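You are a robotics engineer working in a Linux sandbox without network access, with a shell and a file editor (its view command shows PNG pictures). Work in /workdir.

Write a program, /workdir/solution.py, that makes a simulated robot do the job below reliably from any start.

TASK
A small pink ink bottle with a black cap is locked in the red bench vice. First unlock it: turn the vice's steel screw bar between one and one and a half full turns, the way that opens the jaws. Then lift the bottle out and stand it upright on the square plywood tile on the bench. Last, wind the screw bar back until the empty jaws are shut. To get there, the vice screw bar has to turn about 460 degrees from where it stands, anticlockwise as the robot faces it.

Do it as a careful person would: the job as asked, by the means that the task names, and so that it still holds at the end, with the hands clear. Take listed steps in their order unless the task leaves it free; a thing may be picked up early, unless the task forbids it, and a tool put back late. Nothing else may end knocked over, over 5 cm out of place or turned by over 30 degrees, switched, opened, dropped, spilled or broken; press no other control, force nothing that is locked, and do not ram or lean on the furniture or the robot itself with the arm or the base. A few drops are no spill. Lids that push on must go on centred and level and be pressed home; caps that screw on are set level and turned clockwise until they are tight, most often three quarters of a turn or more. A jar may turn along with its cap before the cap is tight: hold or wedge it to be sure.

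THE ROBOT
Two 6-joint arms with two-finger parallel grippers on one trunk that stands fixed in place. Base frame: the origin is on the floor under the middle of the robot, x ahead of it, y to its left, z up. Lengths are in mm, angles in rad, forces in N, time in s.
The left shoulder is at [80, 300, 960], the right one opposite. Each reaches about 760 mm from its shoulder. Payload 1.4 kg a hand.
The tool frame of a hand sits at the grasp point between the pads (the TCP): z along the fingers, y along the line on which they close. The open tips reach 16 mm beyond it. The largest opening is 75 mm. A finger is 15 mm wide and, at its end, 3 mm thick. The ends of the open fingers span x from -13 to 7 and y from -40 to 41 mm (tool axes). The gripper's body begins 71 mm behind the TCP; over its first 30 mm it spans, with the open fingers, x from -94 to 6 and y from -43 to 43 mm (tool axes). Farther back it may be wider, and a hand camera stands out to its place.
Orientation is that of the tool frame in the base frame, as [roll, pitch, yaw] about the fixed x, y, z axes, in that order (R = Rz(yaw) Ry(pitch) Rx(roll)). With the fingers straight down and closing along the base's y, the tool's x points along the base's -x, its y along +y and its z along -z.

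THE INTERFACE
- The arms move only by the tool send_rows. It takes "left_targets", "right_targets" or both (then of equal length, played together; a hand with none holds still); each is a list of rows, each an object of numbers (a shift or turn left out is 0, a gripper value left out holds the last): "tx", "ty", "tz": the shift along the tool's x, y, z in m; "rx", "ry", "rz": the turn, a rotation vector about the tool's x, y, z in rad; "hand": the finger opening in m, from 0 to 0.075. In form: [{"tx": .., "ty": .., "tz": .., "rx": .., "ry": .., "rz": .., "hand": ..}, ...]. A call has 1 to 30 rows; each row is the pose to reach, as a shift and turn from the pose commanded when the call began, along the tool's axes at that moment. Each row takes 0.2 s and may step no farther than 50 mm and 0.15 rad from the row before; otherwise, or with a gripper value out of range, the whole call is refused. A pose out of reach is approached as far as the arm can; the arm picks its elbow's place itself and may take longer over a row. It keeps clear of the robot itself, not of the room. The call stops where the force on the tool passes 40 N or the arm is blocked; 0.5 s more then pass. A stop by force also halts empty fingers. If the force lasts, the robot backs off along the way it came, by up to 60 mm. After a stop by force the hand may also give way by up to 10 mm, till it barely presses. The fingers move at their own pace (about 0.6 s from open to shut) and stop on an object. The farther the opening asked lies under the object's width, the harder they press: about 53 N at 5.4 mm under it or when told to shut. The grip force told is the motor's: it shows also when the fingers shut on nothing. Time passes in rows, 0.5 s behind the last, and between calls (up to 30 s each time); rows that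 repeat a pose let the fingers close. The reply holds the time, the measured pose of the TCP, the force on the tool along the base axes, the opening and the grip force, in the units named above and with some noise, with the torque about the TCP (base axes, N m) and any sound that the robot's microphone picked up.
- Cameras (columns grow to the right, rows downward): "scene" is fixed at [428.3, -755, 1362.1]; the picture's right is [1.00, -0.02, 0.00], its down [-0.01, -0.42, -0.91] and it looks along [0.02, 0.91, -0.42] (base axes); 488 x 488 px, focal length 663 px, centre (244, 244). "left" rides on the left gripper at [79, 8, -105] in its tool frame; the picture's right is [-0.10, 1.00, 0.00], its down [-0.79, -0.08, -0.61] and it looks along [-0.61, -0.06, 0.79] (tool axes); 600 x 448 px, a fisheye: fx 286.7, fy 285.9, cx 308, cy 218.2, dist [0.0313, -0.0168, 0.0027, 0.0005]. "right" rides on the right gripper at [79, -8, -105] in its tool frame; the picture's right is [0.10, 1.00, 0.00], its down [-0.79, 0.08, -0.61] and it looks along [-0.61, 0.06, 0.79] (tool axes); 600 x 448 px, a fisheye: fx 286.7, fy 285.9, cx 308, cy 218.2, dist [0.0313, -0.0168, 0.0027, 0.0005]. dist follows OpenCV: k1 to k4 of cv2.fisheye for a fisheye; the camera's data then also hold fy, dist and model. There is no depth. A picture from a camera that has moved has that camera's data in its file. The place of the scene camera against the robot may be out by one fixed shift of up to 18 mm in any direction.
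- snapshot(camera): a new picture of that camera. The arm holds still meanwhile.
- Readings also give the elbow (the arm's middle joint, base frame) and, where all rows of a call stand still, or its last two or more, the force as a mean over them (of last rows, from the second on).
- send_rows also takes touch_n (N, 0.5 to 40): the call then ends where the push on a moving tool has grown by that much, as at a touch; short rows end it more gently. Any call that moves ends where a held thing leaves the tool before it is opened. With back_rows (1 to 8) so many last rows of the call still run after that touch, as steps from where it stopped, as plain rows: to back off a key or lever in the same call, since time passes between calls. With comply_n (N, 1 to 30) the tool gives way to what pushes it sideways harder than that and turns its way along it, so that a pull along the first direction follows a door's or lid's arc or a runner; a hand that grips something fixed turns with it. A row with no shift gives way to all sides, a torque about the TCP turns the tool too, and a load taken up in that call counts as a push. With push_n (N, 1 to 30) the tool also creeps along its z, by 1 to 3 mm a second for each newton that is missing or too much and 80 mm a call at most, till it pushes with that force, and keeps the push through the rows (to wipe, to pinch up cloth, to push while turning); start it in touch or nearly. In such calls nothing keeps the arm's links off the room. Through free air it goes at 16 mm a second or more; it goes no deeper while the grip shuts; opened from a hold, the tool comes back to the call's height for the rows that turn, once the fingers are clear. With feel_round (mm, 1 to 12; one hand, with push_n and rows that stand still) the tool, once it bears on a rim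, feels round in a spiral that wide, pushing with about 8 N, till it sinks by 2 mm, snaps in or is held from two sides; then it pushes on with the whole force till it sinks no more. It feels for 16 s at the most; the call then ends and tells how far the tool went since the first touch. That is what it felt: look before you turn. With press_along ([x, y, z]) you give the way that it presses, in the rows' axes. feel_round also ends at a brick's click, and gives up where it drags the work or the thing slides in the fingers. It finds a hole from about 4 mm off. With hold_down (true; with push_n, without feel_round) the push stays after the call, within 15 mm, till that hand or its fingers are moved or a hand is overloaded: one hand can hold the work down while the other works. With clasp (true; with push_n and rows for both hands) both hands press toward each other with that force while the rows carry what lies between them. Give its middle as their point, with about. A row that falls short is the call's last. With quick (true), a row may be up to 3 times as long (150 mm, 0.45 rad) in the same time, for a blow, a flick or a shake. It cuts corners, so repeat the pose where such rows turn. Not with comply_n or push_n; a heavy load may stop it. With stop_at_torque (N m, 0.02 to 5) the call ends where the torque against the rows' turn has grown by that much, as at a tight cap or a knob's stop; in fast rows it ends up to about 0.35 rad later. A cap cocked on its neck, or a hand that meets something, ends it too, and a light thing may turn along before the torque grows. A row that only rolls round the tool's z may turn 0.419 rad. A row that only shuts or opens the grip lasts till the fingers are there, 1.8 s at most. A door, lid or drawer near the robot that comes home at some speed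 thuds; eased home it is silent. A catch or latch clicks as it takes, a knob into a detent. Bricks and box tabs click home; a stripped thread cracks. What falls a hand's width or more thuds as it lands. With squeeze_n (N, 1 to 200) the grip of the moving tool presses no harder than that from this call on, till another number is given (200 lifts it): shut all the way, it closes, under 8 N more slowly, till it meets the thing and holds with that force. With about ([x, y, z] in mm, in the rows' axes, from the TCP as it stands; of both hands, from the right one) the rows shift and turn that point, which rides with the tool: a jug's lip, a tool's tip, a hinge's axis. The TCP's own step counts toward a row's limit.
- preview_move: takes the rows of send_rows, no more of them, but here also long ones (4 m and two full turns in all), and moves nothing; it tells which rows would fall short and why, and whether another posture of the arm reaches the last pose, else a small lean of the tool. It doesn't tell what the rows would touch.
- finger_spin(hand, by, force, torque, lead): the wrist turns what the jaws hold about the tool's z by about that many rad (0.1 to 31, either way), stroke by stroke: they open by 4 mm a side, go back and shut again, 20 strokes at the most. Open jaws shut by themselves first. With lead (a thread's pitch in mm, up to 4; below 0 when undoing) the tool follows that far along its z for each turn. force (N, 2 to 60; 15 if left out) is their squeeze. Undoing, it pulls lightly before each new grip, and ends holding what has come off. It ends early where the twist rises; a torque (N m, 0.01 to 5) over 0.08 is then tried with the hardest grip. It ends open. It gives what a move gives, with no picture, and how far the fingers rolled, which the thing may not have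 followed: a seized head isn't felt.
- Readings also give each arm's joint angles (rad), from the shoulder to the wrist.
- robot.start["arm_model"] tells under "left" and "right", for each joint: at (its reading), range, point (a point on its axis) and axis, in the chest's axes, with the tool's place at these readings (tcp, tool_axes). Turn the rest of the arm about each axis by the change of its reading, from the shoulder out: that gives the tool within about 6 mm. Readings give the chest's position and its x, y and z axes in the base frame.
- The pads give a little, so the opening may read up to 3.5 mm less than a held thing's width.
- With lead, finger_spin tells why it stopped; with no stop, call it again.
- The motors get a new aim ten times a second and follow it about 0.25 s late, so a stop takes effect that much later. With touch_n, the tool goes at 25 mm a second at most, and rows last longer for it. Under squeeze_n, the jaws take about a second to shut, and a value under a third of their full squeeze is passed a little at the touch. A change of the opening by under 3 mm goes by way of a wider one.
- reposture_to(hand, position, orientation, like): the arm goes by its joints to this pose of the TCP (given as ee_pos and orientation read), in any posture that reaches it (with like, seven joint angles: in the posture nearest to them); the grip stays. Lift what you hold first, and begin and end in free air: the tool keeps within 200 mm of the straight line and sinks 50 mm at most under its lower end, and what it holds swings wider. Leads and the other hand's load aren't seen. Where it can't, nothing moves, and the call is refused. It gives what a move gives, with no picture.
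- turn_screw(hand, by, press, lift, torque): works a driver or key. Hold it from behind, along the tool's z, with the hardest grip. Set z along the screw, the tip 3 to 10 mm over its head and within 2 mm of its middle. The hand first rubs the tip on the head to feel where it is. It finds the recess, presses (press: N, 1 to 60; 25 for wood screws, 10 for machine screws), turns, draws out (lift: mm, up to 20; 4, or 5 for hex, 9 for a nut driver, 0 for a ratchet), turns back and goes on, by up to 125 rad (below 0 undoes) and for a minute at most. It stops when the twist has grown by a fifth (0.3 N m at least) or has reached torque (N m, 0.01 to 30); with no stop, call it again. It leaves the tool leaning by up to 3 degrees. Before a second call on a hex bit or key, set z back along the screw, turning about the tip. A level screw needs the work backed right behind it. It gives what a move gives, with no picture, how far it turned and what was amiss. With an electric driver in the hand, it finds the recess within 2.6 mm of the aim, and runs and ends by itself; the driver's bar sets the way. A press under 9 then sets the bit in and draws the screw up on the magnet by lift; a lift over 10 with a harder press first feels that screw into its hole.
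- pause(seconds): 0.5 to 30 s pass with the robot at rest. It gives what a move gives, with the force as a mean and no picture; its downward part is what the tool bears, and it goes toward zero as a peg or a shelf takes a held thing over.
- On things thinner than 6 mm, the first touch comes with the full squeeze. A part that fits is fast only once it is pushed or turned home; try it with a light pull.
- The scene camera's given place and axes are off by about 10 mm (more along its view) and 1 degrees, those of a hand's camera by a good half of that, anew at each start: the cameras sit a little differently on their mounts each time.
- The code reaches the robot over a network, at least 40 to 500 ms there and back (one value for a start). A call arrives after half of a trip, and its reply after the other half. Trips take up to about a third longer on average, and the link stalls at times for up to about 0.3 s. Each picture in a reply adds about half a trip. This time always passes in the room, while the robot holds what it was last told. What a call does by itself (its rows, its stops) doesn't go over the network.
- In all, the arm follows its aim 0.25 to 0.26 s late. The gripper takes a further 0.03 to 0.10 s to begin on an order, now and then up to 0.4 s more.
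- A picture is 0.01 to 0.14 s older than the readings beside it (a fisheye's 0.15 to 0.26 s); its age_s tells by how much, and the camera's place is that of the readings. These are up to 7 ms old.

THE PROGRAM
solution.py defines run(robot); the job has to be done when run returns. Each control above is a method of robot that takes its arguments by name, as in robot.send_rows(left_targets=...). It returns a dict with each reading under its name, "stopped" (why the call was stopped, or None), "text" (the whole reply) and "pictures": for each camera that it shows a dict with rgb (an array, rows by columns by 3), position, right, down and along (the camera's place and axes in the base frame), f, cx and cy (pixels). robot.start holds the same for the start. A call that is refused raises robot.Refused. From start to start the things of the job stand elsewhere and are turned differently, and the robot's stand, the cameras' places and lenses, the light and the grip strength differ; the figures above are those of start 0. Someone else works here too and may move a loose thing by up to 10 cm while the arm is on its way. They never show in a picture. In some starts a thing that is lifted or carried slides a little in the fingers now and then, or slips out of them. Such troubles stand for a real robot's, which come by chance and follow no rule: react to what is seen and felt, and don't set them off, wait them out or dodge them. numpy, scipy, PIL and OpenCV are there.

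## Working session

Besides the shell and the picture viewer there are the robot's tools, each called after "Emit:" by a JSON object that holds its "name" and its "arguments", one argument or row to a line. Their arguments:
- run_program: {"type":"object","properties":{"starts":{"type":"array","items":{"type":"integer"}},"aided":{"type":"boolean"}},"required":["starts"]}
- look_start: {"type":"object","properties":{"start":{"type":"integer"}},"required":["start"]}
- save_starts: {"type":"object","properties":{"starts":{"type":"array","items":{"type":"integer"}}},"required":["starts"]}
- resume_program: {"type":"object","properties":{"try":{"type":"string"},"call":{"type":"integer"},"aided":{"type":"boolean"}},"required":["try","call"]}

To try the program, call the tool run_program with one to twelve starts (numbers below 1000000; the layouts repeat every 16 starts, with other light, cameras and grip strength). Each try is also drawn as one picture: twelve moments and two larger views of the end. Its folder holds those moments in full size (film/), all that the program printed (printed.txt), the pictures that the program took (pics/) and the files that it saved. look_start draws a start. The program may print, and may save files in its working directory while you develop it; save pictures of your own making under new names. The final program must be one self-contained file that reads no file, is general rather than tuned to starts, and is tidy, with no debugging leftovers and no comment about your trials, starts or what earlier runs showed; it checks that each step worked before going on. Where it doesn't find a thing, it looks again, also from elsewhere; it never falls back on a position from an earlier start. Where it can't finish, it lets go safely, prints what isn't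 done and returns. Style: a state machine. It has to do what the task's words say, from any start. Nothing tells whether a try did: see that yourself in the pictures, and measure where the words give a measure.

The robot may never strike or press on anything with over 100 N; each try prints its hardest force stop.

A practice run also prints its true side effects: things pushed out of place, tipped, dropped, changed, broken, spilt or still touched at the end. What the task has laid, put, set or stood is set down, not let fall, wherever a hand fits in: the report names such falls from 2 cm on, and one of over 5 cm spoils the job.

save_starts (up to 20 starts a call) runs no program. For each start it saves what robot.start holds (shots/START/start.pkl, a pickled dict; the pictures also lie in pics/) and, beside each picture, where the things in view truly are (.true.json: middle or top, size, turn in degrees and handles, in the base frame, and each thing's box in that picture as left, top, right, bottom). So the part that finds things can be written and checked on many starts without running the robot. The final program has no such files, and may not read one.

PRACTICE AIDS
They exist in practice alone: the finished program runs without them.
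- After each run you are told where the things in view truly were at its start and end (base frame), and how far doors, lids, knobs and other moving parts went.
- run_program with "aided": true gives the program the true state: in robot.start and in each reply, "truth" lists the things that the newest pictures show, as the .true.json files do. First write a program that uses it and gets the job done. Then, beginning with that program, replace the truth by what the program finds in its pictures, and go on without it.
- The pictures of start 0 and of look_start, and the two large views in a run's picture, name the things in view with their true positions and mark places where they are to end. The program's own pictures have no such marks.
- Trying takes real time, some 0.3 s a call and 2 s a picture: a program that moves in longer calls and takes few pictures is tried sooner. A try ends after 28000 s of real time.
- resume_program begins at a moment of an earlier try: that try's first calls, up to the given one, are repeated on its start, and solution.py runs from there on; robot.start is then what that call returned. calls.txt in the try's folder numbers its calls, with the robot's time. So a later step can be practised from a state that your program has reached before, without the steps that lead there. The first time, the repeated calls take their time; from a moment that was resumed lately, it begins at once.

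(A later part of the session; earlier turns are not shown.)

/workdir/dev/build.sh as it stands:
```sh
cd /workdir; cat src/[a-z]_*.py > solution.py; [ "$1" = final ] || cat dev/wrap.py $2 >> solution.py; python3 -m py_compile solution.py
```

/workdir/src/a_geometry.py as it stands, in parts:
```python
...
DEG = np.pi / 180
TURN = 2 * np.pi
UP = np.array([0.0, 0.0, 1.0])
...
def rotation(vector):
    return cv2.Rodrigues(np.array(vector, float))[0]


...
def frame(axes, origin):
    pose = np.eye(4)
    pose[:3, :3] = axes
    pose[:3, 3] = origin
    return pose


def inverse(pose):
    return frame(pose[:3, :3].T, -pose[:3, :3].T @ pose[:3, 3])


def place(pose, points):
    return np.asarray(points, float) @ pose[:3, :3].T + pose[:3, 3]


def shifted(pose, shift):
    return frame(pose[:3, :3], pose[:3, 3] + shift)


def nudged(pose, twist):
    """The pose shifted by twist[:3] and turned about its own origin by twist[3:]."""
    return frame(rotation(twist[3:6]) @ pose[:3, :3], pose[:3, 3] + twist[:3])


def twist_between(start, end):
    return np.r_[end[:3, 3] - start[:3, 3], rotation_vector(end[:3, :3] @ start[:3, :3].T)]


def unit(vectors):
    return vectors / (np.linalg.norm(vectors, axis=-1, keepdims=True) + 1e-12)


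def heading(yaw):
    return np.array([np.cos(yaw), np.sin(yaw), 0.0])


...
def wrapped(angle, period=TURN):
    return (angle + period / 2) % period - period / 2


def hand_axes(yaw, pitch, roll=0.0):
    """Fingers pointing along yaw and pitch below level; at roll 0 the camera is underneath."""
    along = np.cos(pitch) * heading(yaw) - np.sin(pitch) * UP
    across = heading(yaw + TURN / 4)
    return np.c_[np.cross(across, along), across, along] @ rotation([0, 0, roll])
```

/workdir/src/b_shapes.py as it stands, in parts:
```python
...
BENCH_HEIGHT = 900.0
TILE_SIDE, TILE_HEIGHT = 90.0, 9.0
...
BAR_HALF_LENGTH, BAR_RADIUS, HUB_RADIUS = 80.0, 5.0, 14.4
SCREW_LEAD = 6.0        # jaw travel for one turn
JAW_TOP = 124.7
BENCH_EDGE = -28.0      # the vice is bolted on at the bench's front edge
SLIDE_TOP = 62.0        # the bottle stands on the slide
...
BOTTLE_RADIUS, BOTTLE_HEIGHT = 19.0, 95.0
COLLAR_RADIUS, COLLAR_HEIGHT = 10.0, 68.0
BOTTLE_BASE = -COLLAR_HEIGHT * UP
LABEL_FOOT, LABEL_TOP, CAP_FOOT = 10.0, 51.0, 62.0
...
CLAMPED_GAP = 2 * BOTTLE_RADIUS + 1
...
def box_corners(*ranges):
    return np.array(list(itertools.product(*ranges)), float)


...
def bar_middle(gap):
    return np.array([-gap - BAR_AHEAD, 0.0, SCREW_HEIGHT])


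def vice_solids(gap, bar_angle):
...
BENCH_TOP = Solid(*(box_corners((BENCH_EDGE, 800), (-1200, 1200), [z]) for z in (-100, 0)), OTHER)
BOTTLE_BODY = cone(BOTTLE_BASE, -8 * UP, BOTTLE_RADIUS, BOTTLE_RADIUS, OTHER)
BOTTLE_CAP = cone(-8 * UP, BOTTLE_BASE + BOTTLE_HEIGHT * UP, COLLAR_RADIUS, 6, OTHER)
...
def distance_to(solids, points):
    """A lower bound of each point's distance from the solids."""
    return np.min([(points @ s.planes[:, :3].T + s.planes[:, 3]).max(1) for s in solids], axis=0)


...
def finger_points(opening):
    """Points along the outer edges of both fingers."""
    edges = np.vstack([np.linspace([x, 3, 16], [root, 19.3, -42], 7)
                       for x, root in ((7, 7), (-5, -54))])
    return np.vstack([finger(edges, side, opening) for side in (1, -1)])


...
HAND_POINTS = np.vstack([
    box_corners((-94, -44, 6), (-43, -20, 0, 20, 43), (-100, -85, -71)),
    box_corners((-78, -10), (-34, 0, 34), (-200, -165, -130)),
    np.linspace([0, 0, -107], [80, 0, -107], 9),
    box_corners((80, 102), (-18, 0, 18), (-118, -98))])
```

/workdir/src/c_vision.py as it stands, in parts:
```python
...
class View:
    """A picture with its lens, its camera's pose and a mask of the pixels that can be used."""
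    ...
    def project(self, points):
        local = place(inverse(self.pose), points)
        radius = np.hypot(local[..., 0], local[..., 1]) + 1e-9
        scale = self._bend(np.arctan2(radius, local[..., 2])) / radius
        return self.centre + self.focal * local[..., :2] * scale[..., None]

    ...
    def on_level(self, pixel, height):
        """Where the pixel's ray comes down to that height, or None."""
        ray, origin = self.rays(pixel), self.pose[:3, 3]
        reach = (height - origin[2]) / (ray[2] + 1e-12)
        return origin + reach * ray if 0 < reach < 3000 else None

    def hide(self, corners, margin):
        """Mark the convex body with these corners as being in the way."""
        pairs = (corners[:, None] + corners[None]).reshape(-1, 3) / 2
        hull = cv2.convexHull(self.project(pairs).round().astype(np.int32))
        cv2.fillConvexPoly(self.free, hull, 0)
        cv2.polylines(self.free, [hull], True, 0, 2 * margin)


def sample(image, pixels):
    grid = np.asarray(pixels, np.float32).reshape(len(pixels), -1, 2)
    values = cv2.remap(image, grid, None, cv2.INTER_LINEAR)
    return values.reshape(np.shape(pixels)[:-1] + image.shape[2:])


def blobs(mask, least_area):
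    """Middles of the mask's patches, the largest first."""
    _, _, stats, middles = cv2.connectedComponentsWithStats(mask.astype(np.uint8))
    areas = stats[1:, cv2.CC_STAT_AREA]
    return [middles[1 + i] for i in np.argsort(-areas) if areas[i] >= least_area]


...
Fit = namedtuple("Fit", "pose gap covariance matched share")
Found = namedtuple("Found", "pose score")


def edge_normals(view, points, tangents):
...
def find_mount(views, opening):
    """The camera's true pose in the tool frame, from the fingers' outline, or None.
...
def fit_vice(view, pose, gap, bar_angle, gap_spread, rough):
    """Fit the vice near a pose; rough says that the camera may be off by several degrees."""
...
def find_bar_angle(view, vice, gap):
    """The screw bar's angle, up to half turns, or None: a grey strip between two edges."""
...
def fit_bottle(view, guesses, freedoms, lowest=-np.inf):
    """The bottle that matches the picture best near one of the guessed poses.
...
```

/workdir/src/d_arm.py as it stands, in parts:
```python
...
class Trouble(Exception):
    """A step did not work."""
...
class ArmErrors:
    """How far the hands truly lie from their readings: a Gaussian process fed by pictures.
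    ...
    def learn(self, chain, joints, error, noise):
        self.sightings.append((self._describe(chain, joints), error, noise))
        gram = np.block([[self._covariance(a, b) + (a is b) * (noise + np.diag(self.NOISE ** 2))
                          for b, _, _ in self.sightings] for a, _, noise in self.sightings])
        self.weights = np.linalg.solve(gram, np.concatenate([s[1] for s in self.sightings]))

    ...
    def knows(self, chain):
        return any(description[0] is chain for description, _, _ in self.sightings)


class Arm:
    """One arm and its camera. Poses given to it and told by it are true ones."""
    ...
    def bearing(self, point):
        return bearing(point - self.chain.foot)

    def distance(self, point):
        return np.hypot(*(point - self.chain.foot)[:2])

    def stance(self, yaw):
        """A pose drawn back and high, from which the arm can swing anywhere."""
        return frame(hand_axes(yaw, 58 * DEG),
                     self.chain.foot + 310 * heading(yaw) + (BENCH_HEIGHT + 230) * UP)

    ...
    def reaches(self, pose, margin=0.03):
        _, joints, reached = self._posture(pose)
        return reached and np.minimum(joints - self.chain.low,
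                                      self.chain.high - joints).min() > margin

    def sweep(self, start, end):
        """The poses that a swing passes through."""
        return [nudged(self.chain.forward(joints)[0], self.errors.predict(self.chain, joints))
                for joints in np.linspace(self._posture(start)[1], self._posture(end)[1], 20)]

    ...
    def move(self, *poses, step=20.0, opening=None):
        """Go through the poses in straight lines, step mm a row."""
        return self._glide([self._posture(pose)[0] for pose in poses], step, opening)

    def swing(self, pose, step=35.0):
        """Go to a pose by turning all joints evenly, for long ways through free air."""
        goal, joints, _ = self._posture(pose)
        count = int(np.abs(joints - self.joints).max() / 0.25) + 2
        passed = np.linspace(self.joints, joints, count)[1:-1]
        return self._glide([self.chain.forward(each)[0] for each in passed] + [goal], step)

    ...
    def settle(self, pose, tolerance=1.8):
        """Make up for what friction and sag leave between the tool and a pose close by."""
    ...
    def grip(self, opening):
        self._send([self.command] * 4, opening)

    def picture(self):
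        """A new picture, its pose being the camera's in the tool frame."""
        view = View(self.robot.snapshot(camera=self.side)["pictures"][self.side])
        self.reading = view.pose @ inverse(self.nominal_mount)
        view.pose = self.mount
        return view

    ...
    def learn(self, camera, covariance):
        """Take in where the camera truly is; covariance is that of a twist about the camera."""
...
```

```bash
cd /workdir; cat > src/e_bench.py <<'E'
# ---------------------------------------------------------------- planning

HUB_GRIP = np.array([0.0, 0.0, 9.0])        # where the bar's middle is to lie in the tool frame
COLLAR_GRIP = np.array([3.0, 0.0, 4.5])     # where the collar's middle is to lie
CARRY_HEIGHT = 30.0                         # of the bottle's base over where it is to stand

Grasp = namedtuple("Grasp", "pose lifted load")
Stand = namedtuple("Stand", "pose short cost")


def holding(axes, grip, point):
    """The tool's pose with these axes that brings its point `grip` to a point."""
    return frame(axes, point - axes @ grip)


def backed(pose, back, up=0.0):
    return shifted(pose, up * UP - back * pose[:3, 2])


class Bench:
    """What is known of the things on the bench, and the hand poses that follow from it."""

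    def __init__(self, vice):
        self.vice = vice
        self.bar_angle = self.turned = 0.0
        self.bottle = self.tile = None
        self.turn_bar(0.0)

    def turn_bar(self, angle):
        """Note that the bar went anticlockwise by that much."""
        self.bar_angle += angle
        self.turned += angle
        self.gap = max(CLAMPED_GAP + SCREW_LEAD * self.turned / TURN, 0.0)
        self.solids = vice_solids(self.gap, self.bar_angle)

    def local(self, points):
        return place(inverse(self.vice), points)

    def on_top(self, points, margin):
        """Whether the points lie over the bench, that far from its edge and from the vice."""
        x, y, _ = np.moveaxis(self.local(points), -1, 0)
        return (x > BENCH_EDGE + margin) & ((x > 120 + margin) | (np.abs(y) > 85 + margin))

    @property
    def between_jaws(self):
        """Where a bottle stands that has ridden with the moving jaw."""
        return frame(np.eye(3), place(self.vice, [CLAMPED_GAP / 2 - self.gap, 0, SLIDE_TOP])
                     - BOTTLE_BASE)

    @property
    def bottle_in_vice(self):
        return self.local(self.bottle[:3, 3])[2] > SLIDE_TOP + COLLAR_HEIGHT - 25

    @property
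    def bottle_stands(self):
        return self.bottle[2, 2] > np.cos(25 * DEG)

    def clearance(self, poses, points, bottle=None):
        """How near the tool's points come to the vice, the bench or a bottle in these poses."""
        points = np.vstack([place(pose, points) for pose in poses])
        least = distance_to(self.solids + [BENCH_TOP], self.local(points)).min()
        if bottle is None:
            return least
        return min(least, distance_to([BOTTLE_BODY, BOTTLE_CAP],
                                      place(inverse(bottle), points)).min())

    def route(self, arm, goal):
        """The poses through which an empty hand swings to a goal without touching anything."""
        def clearance(poses):
            return self.clearance(poses, points, self.bottle)

        start, points = arm.pose, np.vstack([HAND_POINTS, finger_points(arm.opening)])
        leave, arrive = (arm.stance(arm.bearing(pose[:3, 3])) for pose in (start, goal))
        needed = min(clearance([start, goal]), 45) - 4
        for route in ([goal], [arrive, goal], [leave, goal]):
            if all(clearance(arm.sweep(*leg)) > needed for leg in zip([start] + route, route)):
                return route
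        return [leave, arrive, goal]

    @staticmethod
    def vantage(arm, target, height):
        """A pose from which the hand's camera looks down on a target from that height."""
        yaw = arm.bearing(target)
        for back in np.arange(210, arm.distance(target) - 120, 25):
            pose = holding(hand_axes(yaw, np.arctan2(height, back) + 20 * DEG), arm.mount[:3, 3],
                           target - back * heading(yaw) + height * UP)
            if arm.reaches(pose, 0.1):
                return pose
        return arm.stance(yaw)

    def at_hub(self, arm, rolls, back=0.0):
        """The pose at the hub with the first of these rolls, as level as all allow, or None."""
        hub = place(self.vice, bar_middle(self.gap))
        for pitch in np.arange(0, 27, 2) * DEG:
            poses = [backed(holding(self.vice[:3, :3] @ hand_axes(0, pitch, roll), HUB_GRIP, hub),
                            back) for roll in rolls]
            if all(map(arm.reaches, poses)):
                return poses[0]
        return None

    def grasp(self, arm):
        """How the arm can take the bottle by its collar, the camera toward the base, or None."""
        toward = heading(arm.bearing(self.bottle[:3, 3]))
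        if self.bottle_stands:
            rise = JAW_TOP - SLIDE_TOP + 18 if self.bottle_in_vice else CARRY_HEIGHT
            lift, span = rise * UP, 40
        else:
            lift, span, toward = 90 * UP - 80 * toward, 80, -UP
        straight = bearing(toward @ self.bottle[:3, :3])
        for pitch, yaw in itertools.product((25, 21, 17, 31, 38, 46),
                                            sorted(range(-span, span + 1, 10), key=abs)):
            in_hand = holding(hand_axes(straight + yaw * DEG, pitch * DEG), COLLAR_GRIP, 0)
            pose = self.bottle @ in_hand
            if (self.clearance([pose, backed(pose, 30, 8)], HAND_POINTS) > 6
                    and self.clearance([pose], finger_points(30)) > -3
                    and arm.reaches(pose) and arm.reaches(shifted(pose, lift))):
                return Grasp(pose, shifted(pose, lift), inverse(in_hand))
        return None

    def stand(self, arm, load, spot):
        """How the arm can stand its load on a spot, or None.

        At the end of its reach it lets the bottle lean a little, far less than would topple
        it, and then stops short of the spot.
        """
        yaw, up = arm.bearing(spot), load[:3, 2]
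        across = unit(np.cross(up, UP))
        upright = np.array([np.cross(across, up), across, up])
        choices = itertools.product(range(0, 31, 3), (0, 4, 8, 11, -4, -8, -11))
        for cost, short, lean in sorted((short + 0.7 * abs(lean), short, lean)
                                        for short, lean in choices):
            axes = rotation(yaw * UP) @ rotation([0, -lean * DEG, 0]) @ upright
            base = spot - short * heading(yaw) + BOTTLE_RADIUS * abs(lean) * DEG * UP
            pose = holding(axes, place(load, BOTTLE_BASE), base)
            if self.clearance([pose], HAND_POINTS) > 4 and arm.reaches(pose):
                return Stand(pose, short, cost)
        return None

    @staticmethod
    def within_reach(arm, pose):
        """The pose, or failing that one that is flatter and nearer to the arm."""
        toward = heading(arm.bearing(pose[:3, 3]))
        for _ in range(40):
            if arm.reaches(pose):
                break
            flatten = 1.5 * DEG if pose[2, 2] < -np.sin(14 * DEG) else 0
            pose = nudged(pose, np.r_[-3 * toward, flatten * np.cross(toward, UP)])
        return pose

    def way_down(self, arm, low):
        """On the way to a low pose, the first place clear of the vice: high and low there."""
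        points = np.vstack([HAND_POINTS, finger_points(arm.opening),
                            place(arm.load, BOTTLE_BODY.corners)])
        start, end, here = arm.pose[:3, 3], low[:3, 3], low
        for point in np.linspace(end, np.r_[start[:2], end[2]], 25):
            pose = nudged(low, np.r_[point - end, (arm.bearing(point) - arm.bearing(end)) * UP])
            column = np.vstack([place(pose, points) + rise * UP for rise in (0, 30, 60)])
            if distance_to(self.solids, self.local(column)).min() < 35:
                break
            here = pose
        high = shifted(here, max(start[2] - end[2], 0) * UP)
        return self.within_reach(arm, high), self.within_reach(arm, here)

    def free_spots(self, view):
        """Points of the bench top that the view shows to be bare wood all round."""
        spots = place(self.vice, box_corners(np.arange(40, 200, 12) + BENCH_EDGE,
                                             np.arange(-600, 600, 15), [0]))
        pixels = view.project(spots[:, None] + box_corners(*[np.arange(-24, 25, 8)] * 2, [0]))
        bare = sample(view.wood * view.free, pixels).mean(1) > 0.97
        apart = np.linalg.norm(spots - self.tile[:3, 3], axis=1) > TILE_SIDE + 10
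        return spots[bare & apart & self.on_top(spots, 39) & (np.abs(self.local(spots)[:, 1]) > 150)]

    def see_tile(self, view, around, span):
        for solid in self.solids:
            view.hide(place(self.vice, solid.corners), 2)
        return find_tile(view, around, span, lambda points: self.on_top(points, 15))

    def see_bottle_in_vice(self, view):
        freedoms = np.c_[self.vice[:3, :3].T * [[2], [12], [1.5]], np.zeros((3, 3))]
        return fit_bottle(view, self.between_jaws, freedoms, lowest=-14)

    def see_bottle(self, view):
        """Search a view for the bottle: in the vice, or standing or lying on the bench."""
        standing, lying = [], []
        for pixel, band in itertools.product(blobs(view.pinkness * view.free > 0.5, 6)[:10],
                                             (LABEL_FOOT / 2, LABEL_TOP + 5)):
            tipped = [rotation(yaw * UP) @ rotation([0, TURN / 4, 0])
                      for yaw in np.arange(24) * TURN / 24]
            for guesses, height, turns in ((standing, band, [np.eye(3)]),
                                           (lying, BOTTLE_RADIUS, tipped)):
                point = view.on_level(pixel, BENCH_HEIGHT + height)
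                if point is not None and self.on_top(point, -20) and np.hypot(*point[:2]) < 1100:
                    guesses += [holding(axes, BOTTLE_BASE + band * UP, point) for axes in turns]
        freedoms = np.diag([12, 12, 4, 0, 0, 10 * DEG])
        found = max(fit_bottle(view, standing, freedoms[:3]),
                    fit_bottle(view, lying, freedoms[[0, 1, 2, 5]]), key=lambda each: each.score)
        return found if found.score > BOTTLE_SEEN else self.see_bottle_in_vice(view)


E
cat > src/z_job.py <<'E'
# ---------------------------------------------------------------- the job

UNLOCK_TURN = 460 * DEG
STROKE_END = 92 * DEG       # the hand's roll at which a stroke ends
HUB_OPENING = 55.0


class Job:
    """The state machine. Each state is a method that returns the next state."""

    def __init__(self, robot):
        self.robot = robot
        self.errors = ArmErrors()
        self.arms = [Arm(robot, side, self.errors) for side in ("left", "right")]
        self.arm = None         # the arm that is out; the other one is parked
        self.winder = None      # the arm that turns the bar
        self.bench = None
        self.relay = None       # a spot where the bottle changes hands, if it has to
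        self.undone = ["unlock the vice", "stand the bottle on the tile", "shut the vice"]

    def run(self):
        state, visits = self.find_vice, Counter()
        patience = {self.unlock: 12, self.shut: 45}
        try:
            self.calibrate_cameras()
            while state:
                visits[state] += 1
                if visits[state] > patience.get(state, 8):
                    raise Trouble(f"too many attempts at {state.__name__}")
                state = state()
        except (Trouble, self.robot.Refused) as trouble:
            print(f"Stopped: {trouble}. Not done: {'; '.join(self.undone)}.")
            self.let_go()
        self.use(None)

    # ------------------------------------------------------------ what the states share

    def use(self, arm):
        """Make that arm the one that is out."""
        if self.arm not in (arm, None):
            self.travel(self.arm.stance(np.sign(self.arm.chain.foot[1]) * 20 * DEG))
        self.arm = arm

    def nearest_arms(self, point):
        return sorted(self.arms, key=lambda arm: arm.distance(point))

    def travel(self, goal):
        for pose in self.bench.route(self.arm, goal) if self.bench else [goal]:
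            self.arm.swing(pose)

    def calibrate_cameras(self):
        """Park both arms, and find how each camera sits from its view of the fingers."""
        for arm in self.arms:
            arm.move(arm.stance(arm.bearing(arm.pose[:3, 3])), step=30, opening=Arm.WIDE)
            views, mount = [arm.picture()], None
            for yaw in (20, 40, 30):
                arm.swing(arm.stance(np.sign(arm.chain.foot[1]) * yaw * DEG))
                views.append(arm.picture())
                mount = find_mount(views, Arm.WIDE)
                if mount is not None:
                    arm.mount = mount
                    break

    def register(self, view, gap_spread=0.3):
        """Correct a view's pose by the vice in it; gives the fit, or None if there is none."""
        bench, fits = self.bench, []
        for rough in (False, True):
            fits.append(fit_vice(view, bench.vice, bench.gap, bench.bar_angle, gap_spread, rough))
            if fits[-1].share > 0.8:
                break
        fit = max(fits, key=lambda each: each.matched)
        if fit.matched < 120 or fit.share < 0.6:
            return None
        view.pose = bench.vice @ inverse(fit.pose) @ view.pose
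        return fit

    def look(self):
        """A picture by the hand; where it shows the vice, it tells where the hand truly is."""
        arm, view = self.arm, self.arm.look()
        if arm.load is not None:
            view.hide(place(arm.pose @ arm.load, BOTTLE_BODY.corners), 4)
        fit = self.register(view)
        if fit:
            arm.learn(view.pose, 4 * fit.covariance[:6, :6])
            view.pose = arm.pose @ arm.mount
        return view

    def look_at(self, arm, target, height=230):
        self.use(arm)
        self.travel(Bench.vantage(arm, target, height))
        if arm.opening < Arm.WIDE - 5:
            arm.grip(Arm.WIDE)
        return self.look()

    def look_at_vice(self, arm, height=210):
        return self.look_at(arm, place(self.bench.vice, [-self.bench.gap, 0, SLIDE_TOP]), height)

    def look_from_scene(self):
        self.use(None)
        view = View(self.robot.snapshot(camera="scene")["pictures"]["scene"])
        if self.bench:
            self.register(view)
        return view

    def bench_points(self):
        """Points on both sides of the vice from whose views the bench can be searched."""
        points = place(self.bench.vice, box_corners([110], (300, 550, 120, -250, -500), [0]))
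        return [point for point in points if self.nearest_arms(point)[0].distance(point) < 850]

    def let_go(self):
        """Put down whatever is held, open the hand and draw it back."""
        arm = self.arm
        if arm is not None:
            if arm.load is not None:
                self.lower(arm.pose, 160)
            arm.grip(HUB_OPENING)
            arm.move(backed(arm.pose, 50, 15))

    # ------------------------------------------------------------ the vice

    def find_vice(self):
        def views():
            yield self.look_from_scene()
            for yaw, arm in itertools.product((0, 35 * DEG, -35 * DEG), self.arms):
                self.use(arm)
                self.travel(arm.stance(yaw))
                yield arm.look()

        fit = next(filter(None, map(find_vice, views())), None)
        if fit is None:
            raise Trouble("the vice is nowhere to be seen")
        self.bench = Bench(frame(rotation(bearing(fit.pose[:3, 0]) * UP),
                                 np.r_[fit.pose[:2, 3], BENCH_HEIGHT]))
        wrist = place(self.bench.vice, bar_middle(CLAMPED_GAP + 200))
        self.winder = max(self.arms,
                          key=lambda arm: heading(arm.bearing(wrist)) @ self.bench.vice[:3, 0])
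        return self.survey

    def survey(self):
        """See the vice from close by, and how its bar stands."""
        for height in (210, 150, 270):
            view = self.look_at_vice(self.winder, height)
            angle = find_bar_angle(view, self.bench.vice, self.bench.gap)
            if angle is not None and self.errors.knows(self.winder.chain):
                self.bench.bar_angle = wrapped(angle, np.pi)
                self.bench.turn_bar(0.0)
                self.bench.bottle = self.bench.between_jaws
                return self.unlock
        raise Trouble("the screw bar can't be made out")

    def bar_surprise(self, view):
        """How much farther the bar has turned than is thought, or None if it isn't seen."""
        angle = find_bar_angle(view, self.bench.vice, self.bench.gap)
        return None if angle is None else wrapped(angle - self.bench.bar_angle, np.pi)

    def hub_pose(self, rolls, back=0.0):
        pose = self.bench.at_hub(self.winder, rolls, back)
        if pose is None:
            raise Trouble("the screw bar is out of reach")
        return pose

    def stroke(self, turn):
        """Grip the bar at its hub and turn it by up to half a turn; tell by how much it stuck."""
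        arm, bench = self.winder, self.bench
        ahead = np.sign(turn) * 12 * DEG
        roll = ahead + wrapped(TURN / 4 - bench.bar_angle - ahead, np.pi)
        turn = np.clip(turn, roll - STROKE_END, roll + STROKE_END)

        self.use(arm)
        ready = self.hub_pose([roll, STROKE_END, -STROKE_END], 27)
        if np.linalg.norm(arm.pose[:3, 3] - ready[:3, 3]) > 25:
            self.travel(self.hub_pose([np.copysign(60 * DEG, roll)], 70))
            self.look()
            arm.move(self.hub_pose([arm.joints[5], roll], 27))
        arm.roll(roll - arm.joints[5])
        arm.move(self.hub_pose([roll], 27), opening=HUB_OPENING)
        surprise = self.bar_surprise(self.look())
        if surprise is not None and abs(surprise) > 20 * DEG:
            bench.turn_bar(surprise)
            return 0.0

        pose = self.hub_pose([roll, roll - turn])
        arm.move(pose, step=10)
        arm.settle(pose, 3)
        arm.grip(0)
        stuck = 0.0
        if abs(arm.opening - 2 * HUB_RADIUS - 2) < 6:
            done = -arm.roll(-turn, 0.35 if bench.gap > 4 else 0.15)
            bench.turn_bar(done)
            roll, stuck = roll - done, abs(turn - done)
        arm.grip(HUB_OPENING)
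        arm.move(self.hub_pose([roll, STROKE_END, -STROKE_END], 27), step=14)
        return stuck

    def check_bar(self):
        """Draw back from the hub and see how far the bar has come; gives the view."""
        self.arm.move(self.hub_pose([self.arm.joints[5]], 65))
        for height in (210, 150, 270):
            view = self.look_at_vice(self.winder, height)
            surprise = self.bar_surprise(view)
            if surprise is not None:
                self.bench.turn_bar(surprise)
                return view
        raise Trouble("the screw bar can't be made out")

    def unlock(self):
        self.stroke(UNLOCK_TURN - self.bench.turned)
        return self.unlock if UNLOCK_TURN - self.bench.turned > 12 * DEG else self.check_unlocked

    def check_unlocked(self):
        self.check_bar()
        if abs(UNLOCK_TURN - self.bench.turned) > 25 * DEG:
            return self.unlock
        self.undone.remove("unlock the vice")
        return self.find_bottle

    def shut(self):
        stuck = self.stroke(-self.bench.gap / SCREW_LEAD * TURN - 25 * DEG)
        at_end = self.bench.gap == 0 or (stuck > 12 * DEG and self.bench.gap < 4)
        return self.check_shut if at_end else self.shut

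    def check_shut(self):
        view = self.check_bar()
        self.register(view, 4)
        return None

    # ------------------------------------------------------------ the bottle

    def find_bottle(self):
        bench = self.bench

        def views():
            if bench.bottle_in_vice:
                yield self.look_at_vice(self.arm)
            yield self.look_at(self.arm, np.r_[bench.bottle[:2, 3], BENCH_HEIGHT], 280)
            yield self.look_from_scene()
            for point in self.bench_points():
                yield self.look_at(self.nearest_arms(point)[0], point, 300)
            for arm in self.arms:
                yield self.look_at_vice(arm, 280)

        for view in views():
            found = bench.see_bottle(view)
            if found.score > BOTTLE_SEEN:
                bench.bottle = found.pose
                return self.find_tile
        raise Trouble("the bottle is nowhere to be seen")

    def see_tile(self, view, around, span):
        """Note where the tile is, if the view shows it."""
        if self.arm.load is None:
            for solid in (BOTTLE_BODY, BOTTLE_CAP):
                view.hide(place(self.bench.bottle, solid.corners), 3)
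        found = self.bench.see_tile(view, around, span)
        if found.score > TILE_SEEN:
            self.bench.tile = found.pose
        return found.score > TILE_SEEN

    def find_tile(self):
        bench = self.bench

        def places():
            if bench.tile is not None:
                yield bench.tile[:3, 3]
            found = bench.see_tile(self.look_from_scene(), np.array([600, 0]), 450)
            if found.score > TILE_SEEN:
                yield found.pose[:3, 3]
            yield from self.bench_points()

        for rank, height in ((0, 270), (1, 200)):
            for point in places():
                arm = self.nearest_arms(point)[rank]
                if arm.distance(point) < 900 and self.see_tile(self.look_at(arm, point, height),
                                                               point, 220):
                    return self.plan
        raise Trouble("the tile is nowhere to be seen")

    def plan(self):
        """Choose the arm that takes the bottle, and a relay if only the other reaches the tile."""
        bench, tile = self.bench, self.bench.tile[:3, 3]
        usual = inverse(holding(hand_axes(0, 25 * DEG), COLLAR_GRIP, 0))
        choices = []
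        for giver in self.arms:
            grasp = bench.grasp(giver)
            for taker in self.arms if grasp else ():
                stand = bench.stand(taker, grasp.load if taker is giver else usual, tile)
                if stand:
                    cost = stand.cost + 10 * (taker is not giver) + taker.distance(tile) / 100
                    choices.append((cost, giver, taker))
        if not choices:
            raise Trouble("the bottle or the tile is out of reach")
        _, giver, taker = min(choices, key=lambda choice: choice[0])
        self.relay = None
        if taker is not giver:
            spots = bench.free_spots(self.look_at(giver, (tile + bench.vice[:3, 3]) / 2, 270))
            if not len(spots):
                raise Trouble("there is no room to pass the bottle from hand to hand")
            self.relay = min(spots, key=lambda spot: max(giver.distance(spot) - 25,
                                                         taker.distance(spot), 670)
                             - bench.local(spot)[0] / 4)
        elif giver is not self.arm:
            self.see_tile(self.look_at(giver, tile, 270), tile, 150)
        self.use(giver)
        return self.pick

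    def pick(self):
        """Close in on the bottle, looking again on the way, and lift it by its collar."""
        arm, bench = self.arm, self.bench
        for back in (None, 70, 35):
            if back is None:
                view = self.look_at(arm, place(bench.bottle, -30 * UP), 190)
            else:
                self.travel(backed(grasp.pose, back, 15))
                view = self.look()
            found = bench.see_bottle(view)
            if found.score > BOTTLE_SEEN:
                bench.bottle = found.pose
            elif back is None or not bench.bottle_in_vice:
                return self.find_bottle
            grasp = bench.grasp(arm)
            if grasp is None:
                return self.plan
        arm.move(backed(grasp.pose, 25, 10), opening=34)
        arm.settle(backed(grasp.pose, 25, 10))
        arm.move(backed(grasp.pose, 2, 3), step=8)
        arm.settle(grasp.pose)
        arm.grip(0)
        if abs(arm.opening - 2 * COLLAR_RADIUS) > 4:
            arm.grip(40)
            arm.move(backed(grasp.pose, 60, 20))
            return self.find_bottle
        arm.load = grasp.load
        arm.move(grasp.lifted, step=12)
        arm.settle(grasp.lifted, 5)
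        return self.carry

    def still_held(self):
        """See how the bottle sits in the fingers; if it is gone, draw the open hand away."""
        arm = self.arm
        guess = arm.pose @ arm.load
        freedoms = np.kron(np.diag([5, 6 * DEG]), guess[:3, :3].T)[:5]
        guesses = [shifted(guess, -slip * guess[:3, 2]) for slip in (0, 8, 16)]
        found = fit_bottle(arm.look(), guesses, freedoms)
        self.bench.bottle = guess
        if arm.opening < 4:
            arm.load = None
            arm.move(backed(arm.pose, 60, 30), opening=Arm.WIDE)
        elif found.score > BOTTLE_SEEN:
            arm.load = inverse(arm.pose) @ found.pose
        return arm.load is not None

    def stand_pose(self):
        spot = self.bench.tile[:3, 3] if self.relay is None else self.relay
        stand = self.bench.stand(self.arm, self.arm.load, spot)
        if stand is None:
            raise Trouble("the tile is out of reach")
        return stand.pose

    def carry(self):
        """Bring the bottle over where it is to stand, coming down as soon as there is room."""
        arm, bench = self.arm, self.bench
        if not self.still_held():
            return self.find_bottle
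        hover = bench.within_reach(arm, shifted(self.stand_pose(), CARRY_HEIGHT * UP))
        high, low = bench.way_down(arm, hover)
        if not (arm.swing(high, step=20) and arm.move(low)):
            return self.carry
        self.look()
        if not arm.move(hover):
            return self.carry
        return self.set_down

    def lower(self, pose, depth):
        """Sink from a pose until the load bears on something; tell whether it does."""
        arm = self.arm
        for sunk in np.arange(0, depth, 5.0):
            arm.settle(shifted(pose, -sunk * UP))
            held_up = arm.pose[2, 3] - pose[2, 3] + sunk
            if sunk and held_up > 5:
                arm.settle(shifted(pose, (held_up - sunk - 1) * UP))
                return True
        return False

    def set_down(self):
        arm = self.arm
        if not self.still_held():
            return self.find_bottle
        self.look()
        above = shifted(self.stand_pose(), 10 * UP)
        arm.move(self.bench.within_reach(arm, above), step=8)
        if not self.lower(above, 40):
            return self.carry
        self.bench.bottle = arm.pose @ arm.load
        arm.grip(45)
        arm.load = None
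        arm.move(backed(arm.pose, 60, 15), step=12)
        return self.check_placed

    def check_placed(self):
        bench = self.bench
        view = self.look_at(self.arm, np.r_[bench.bottle[:2, 3], BENCH_HEIGHT + 20])
        found = bench.see_bottle(view)
        if found.score < BOTTLE_SEEN:
            return self.find_bottle
        bench.bottle = found.pose
        if not self.see_tile(view, bench.tile[:3, 3], 150):
            return self.find_tile
        off = np.abs(place(inverse(bench.tile), bench.bottle[:3, 3])[:2]).max()
        if not bench.bottle_stands or off > TILE_SIDE / 2 - BOTTLE_RADIUS:
            return self.plan
        return self.shut


def run(robot):
    Job(robot).run()
E
python3 - <<'E'
s=open('/workdir/src/c_vision.py').read()
s=s.replace('''Found = namedtuple("Found", "pose score")
''','''Found = namedtuple("Found", "pose score")
BOTTLE_SEEN, TILE_SEEN = 0.33, 0.55     # the least scores at which they count as found
''')
open('/workdir/src/c_vision.py','w').write(s)
E
cat > dev/wrap.py <<'E'


# ---- development only: record every call
import pickle as _pickle, time as _time
class _Recorder:
    def __init__(self, robot):
        self._robot = robot; self.start = self.last = robot.start; self.Refused = robot.Refused
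        self.log = [('start', {}, robot.start)]
    def __getattr__(self, name):
        def call(**k):
            r = getattr(self._robot, name)(**k); self.log.append((name, k, r))
            if 'time_s' in r: self.last = r
            odd = {a: b for a, b in r.items() if not a.startswith(('left_', 'right_', 'chest', 'stops so')) and 'allow a turn' not in a and a not in ('text', 'truth', 'pictures', 'time_s', 'taken') and b}
            if odd: print(f'  !![{len(self.log) - 1}]', str(odd)[:220])
            elif name == 'snapshot': print(f'  [{len(self.log) - 1}{k["camera"][0]}]', *[(t['name'][-6:], t['centre'], t.get('tilt')) for t in r.get('truth', []) if t['name'][-4:] in ('tile', 'ttle')])
            return r
        return call
def _spy(owner, name, show):
    f = owner[name] if isinstance(owner, dict) else getattr(owner, name)
    def g(*a, **k):
        r = f(*a, **k); t = show(r, *a)
        if t: print('     ', name, *t)
        return r
    g.__name__ = name
    owner.update({name: g}) if isinstance(owner, dict) else setattr(owner, name, g)
def _state(name):
    f = getattr(Job, name)
    def g(self):
        print('==', name, 't', self.robot.last['time_s'], 'cpu', round(_time.process_time()), self.bench and ('turned', round(self.bench.turned / DEG)), self.arm and self.arm.side)
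        return f(self)
    g.__name__ = name; setattr(Job, name, g)
_D = np.array([1, 1, 1, DEG, DEG, DEG])
def _P(p): return None if p is None else (p[:3, 3].round(1).tolist(), 'yaw', round(bearing(p[:3, 2]) / DEG), 'pitch', round(-np.arcsin(np.clip(p[2, 2], -1, 1)) / DEG, 1).item())
def _L(B): return None if B is None else (B[:3, 3].round(1).tolist(), 'pitch', round(np.arctan2(-B[2, 2], -B[0, 2]) / DEG), 'roll', round(B[1, 2] / DEG))
for _n in 'find_vice survey unlock check_unlocked find_bottle find_tile plan pick lift carry aim set_down check_placed shut check_shut finish'.split():
    if hasattr(Job, _n): _state(_n)
_spy(globals(), 'fit_vice', lambda r, v, pose, *a: (r.matched, round(r.share, 2), 'gap', round(r.gap, 1), (twist_between(v.pose, pose @ inverse(r.pose) @ v.pose) / _D).round(1)))
_spy(globals(), 'find_tile', lambda r, *a: (round(float(r.score), 2), r.pose is not None and r.pose[:3, 3].round()))
_spy(Bench, 'see_bottle', lambda r, *a: (round(float(r.score), 2), _P(r.pose)))
_spy(Bench, 'grasp', lambda r, b, arm, *a: (arm.side, r and _P(r.pose)))
_spy(Bench, 'stand', lambda r, b, arm, *a: (arm.side, r and (_P(r.pose), r.short, r.cost)))
_spy(Job, 'bar_surprise', lambda r, *a: (r and round(r / DEG),))
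_spy(Job, 'still_held', lambda r, j: (j.arm.opening, _L(j.arm.load)))
_spy(Arm, 'settle', lambda r, a, pose, *_: ((twist_between(pose, a.pose) / _D).round(1), 'z', a.pose[2, 3].round(1)))
_spy(Arm, 'grip', lambda r, a, o: o == 0 and (a.opening, _P(a.pose)))
_spy(Arm, 'roll', lambda r, a, t, *_: a.opening < 40 and (round(t / DEG), round(r / DEG), a.opening, a.robot.last[a.side + '_moment']))
_run = run
def run(robot):
    np.set_printoptions(suppress=True, linewidth=200, precision=2)
    r = _Recorder(robot)
    try: _run(r)
    finally:
        if not hasattr(type(robot), 'replay'): _pickle.dump(r.log, open('log.pkl', 'wb')); print(' ' * 3000)
E
echo 'Job.shut = lambda self: None' > dev/noshut.py
sh dev/build.sh
```

```text
(no output)
```

Emit:
{"name": "run_program", "arguments": {
  "starts": [9,1,5],
  "aided": true
}}

```text
start 9: the program ran to its end; ended at 302 s after 194 calls; force stops 9, the hardest at 50 N; side effects: ink settled tipped; ink settled was dropped, not set down; picture: runs/007_start9/film.png
truly, at the start (base frame, mm): vice screw bar middle [462.0, -300.0, 946.0], turned to 2340.0 degrees (shut 0.0, open 200.0); settled ink bottle middle [553.0, -300.0, 1010.0], turned 0.0 degrees; plywood tile middle [706.0, -117.0, 904.0], turned -31.0 degrees; vice jaw middle [537.0, -300.0, 970.0], slid to 39.0 (shut 0.0, open 80.0); new ball bearing middle [716.0, 182.0, 906.0], turned -90.0 degrees
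truly, at the end (base frame, mm): vice screw bar middle [454.0, -300.0, 946.0], turned to 2794.4 degrees (shut 0.0, open 200.0); settled ink bottle middle [606.0, -158.0, 919.0], turned 112.0 degrees; plywood tile middle [708.0, -115.0, 904.0], turned -33.0 degrees; vice jaw middle [529.0, -300.0, 970.0], slid to 46.6 (shut 0.0, open 80.0); new ball bearing middle [716.0, 182.0, 906.0], turned -90.0 degrees
truly, parts that move: vice screw bar turns from 0 (shut) to 200 (open) degrees: 2340 at the start, 2340 to 2794.4 on the way, 2794.4 at the end; vice jaw slides from 0 (shut) to 80 (open) mm: 39 at the start, 39 to 46.6 on the way, 46.6 at the end

start 1: the program ran to its end; ended at 495 s after 250 calls; force stops 0; side effects: none; picture: runs/007_start1/film.png
truly, at the start (base frame, mm): vice screw bar middle [574.0, 8.0, 946.0], turned to 2340.0 degrees (shut 0.0, open 200.0); settled ink bottle middle [638.0, 73.0, 1010.0], turned 45.0 degrees; plywood tile middle [619.0, 448.0, 904.0], turned -180.0 degrees; new ball bearing middle [531.0, 573.0, 906.0], turned -45.0 degrees; vice jaw middle [627.0, 61.0, 970.0], slid to 39.0 (shut 0.0, open 80.0)
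truly, at the end (base frame, mm): vice screw bar middle [602.0, 36.0, 946.0], turned to 0.0 degrees (shut 0.0, open 200.0); settled ink bottle middle [607.0, 449.0, 956.0], turned 81.0 degrees; plywood tile middle [618.0, 448.0, 904.0], turned -180.0 degrees; new ball bearing middle [531.0, 573.0, 906.0], turned -45.0 degrees
truly, parts that move: vice screw bar turns from 0 (shut) to 200 (open) degrees: 2340 at the start, -0 to 2801.6 on the way, 0 at the end; vice jaw slides from 0 (shut) to 80 (open) mm: 39 at the start, -0 to 46.7 on the way, 0 at the end

start 5: the program ran to its end; ended at 211 s after 142 calls; force stops 0; side effects: none; picture: runs/007_start5/film.png
truly, at the start (base frame, mm): vice screw bar middle [612.0, -200.0, 946.0], turned to 2340.0 degrees (shut 0.0, open 200.0); settled ink bottle middle [703.0, -200.0, 1010.0], turned 0.0 degrees; plywood tile middle [821.0, 152.0, 904.0], turned 177.0 degrees; vice jaw middle [687.0, -200.0, 970.0], slid to 39.0 (shut 0.0, open 80.0)
truly, at the end (base frame, mm): vice screw bar middle [604.0, -200.0, 946.0], turned to 2798.9 degrees (shut 0.0, open 200.0); settled ink bottle middle [702.0, 54.0, 948.0], turned 24.0 degrees; plywood tile middle [821.0, 152.0, 904.0], turned 177.0 degrees; vice jaw middle [679.0, -200.0, 970.0], slid to 46.6 (shut 0.0, open 80.0)
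truly, parts that move: vice screw bar turns from 0 (shut) to 200 (open) degrees: 2340 at the start, 2340 to 2798.9 on the way, 2798.9 at the end; vice jaw slides from 0 (shut) to 80 (open) mm: 39 at the start, 39 to 46.6 on the way, 46.6 at the end
```

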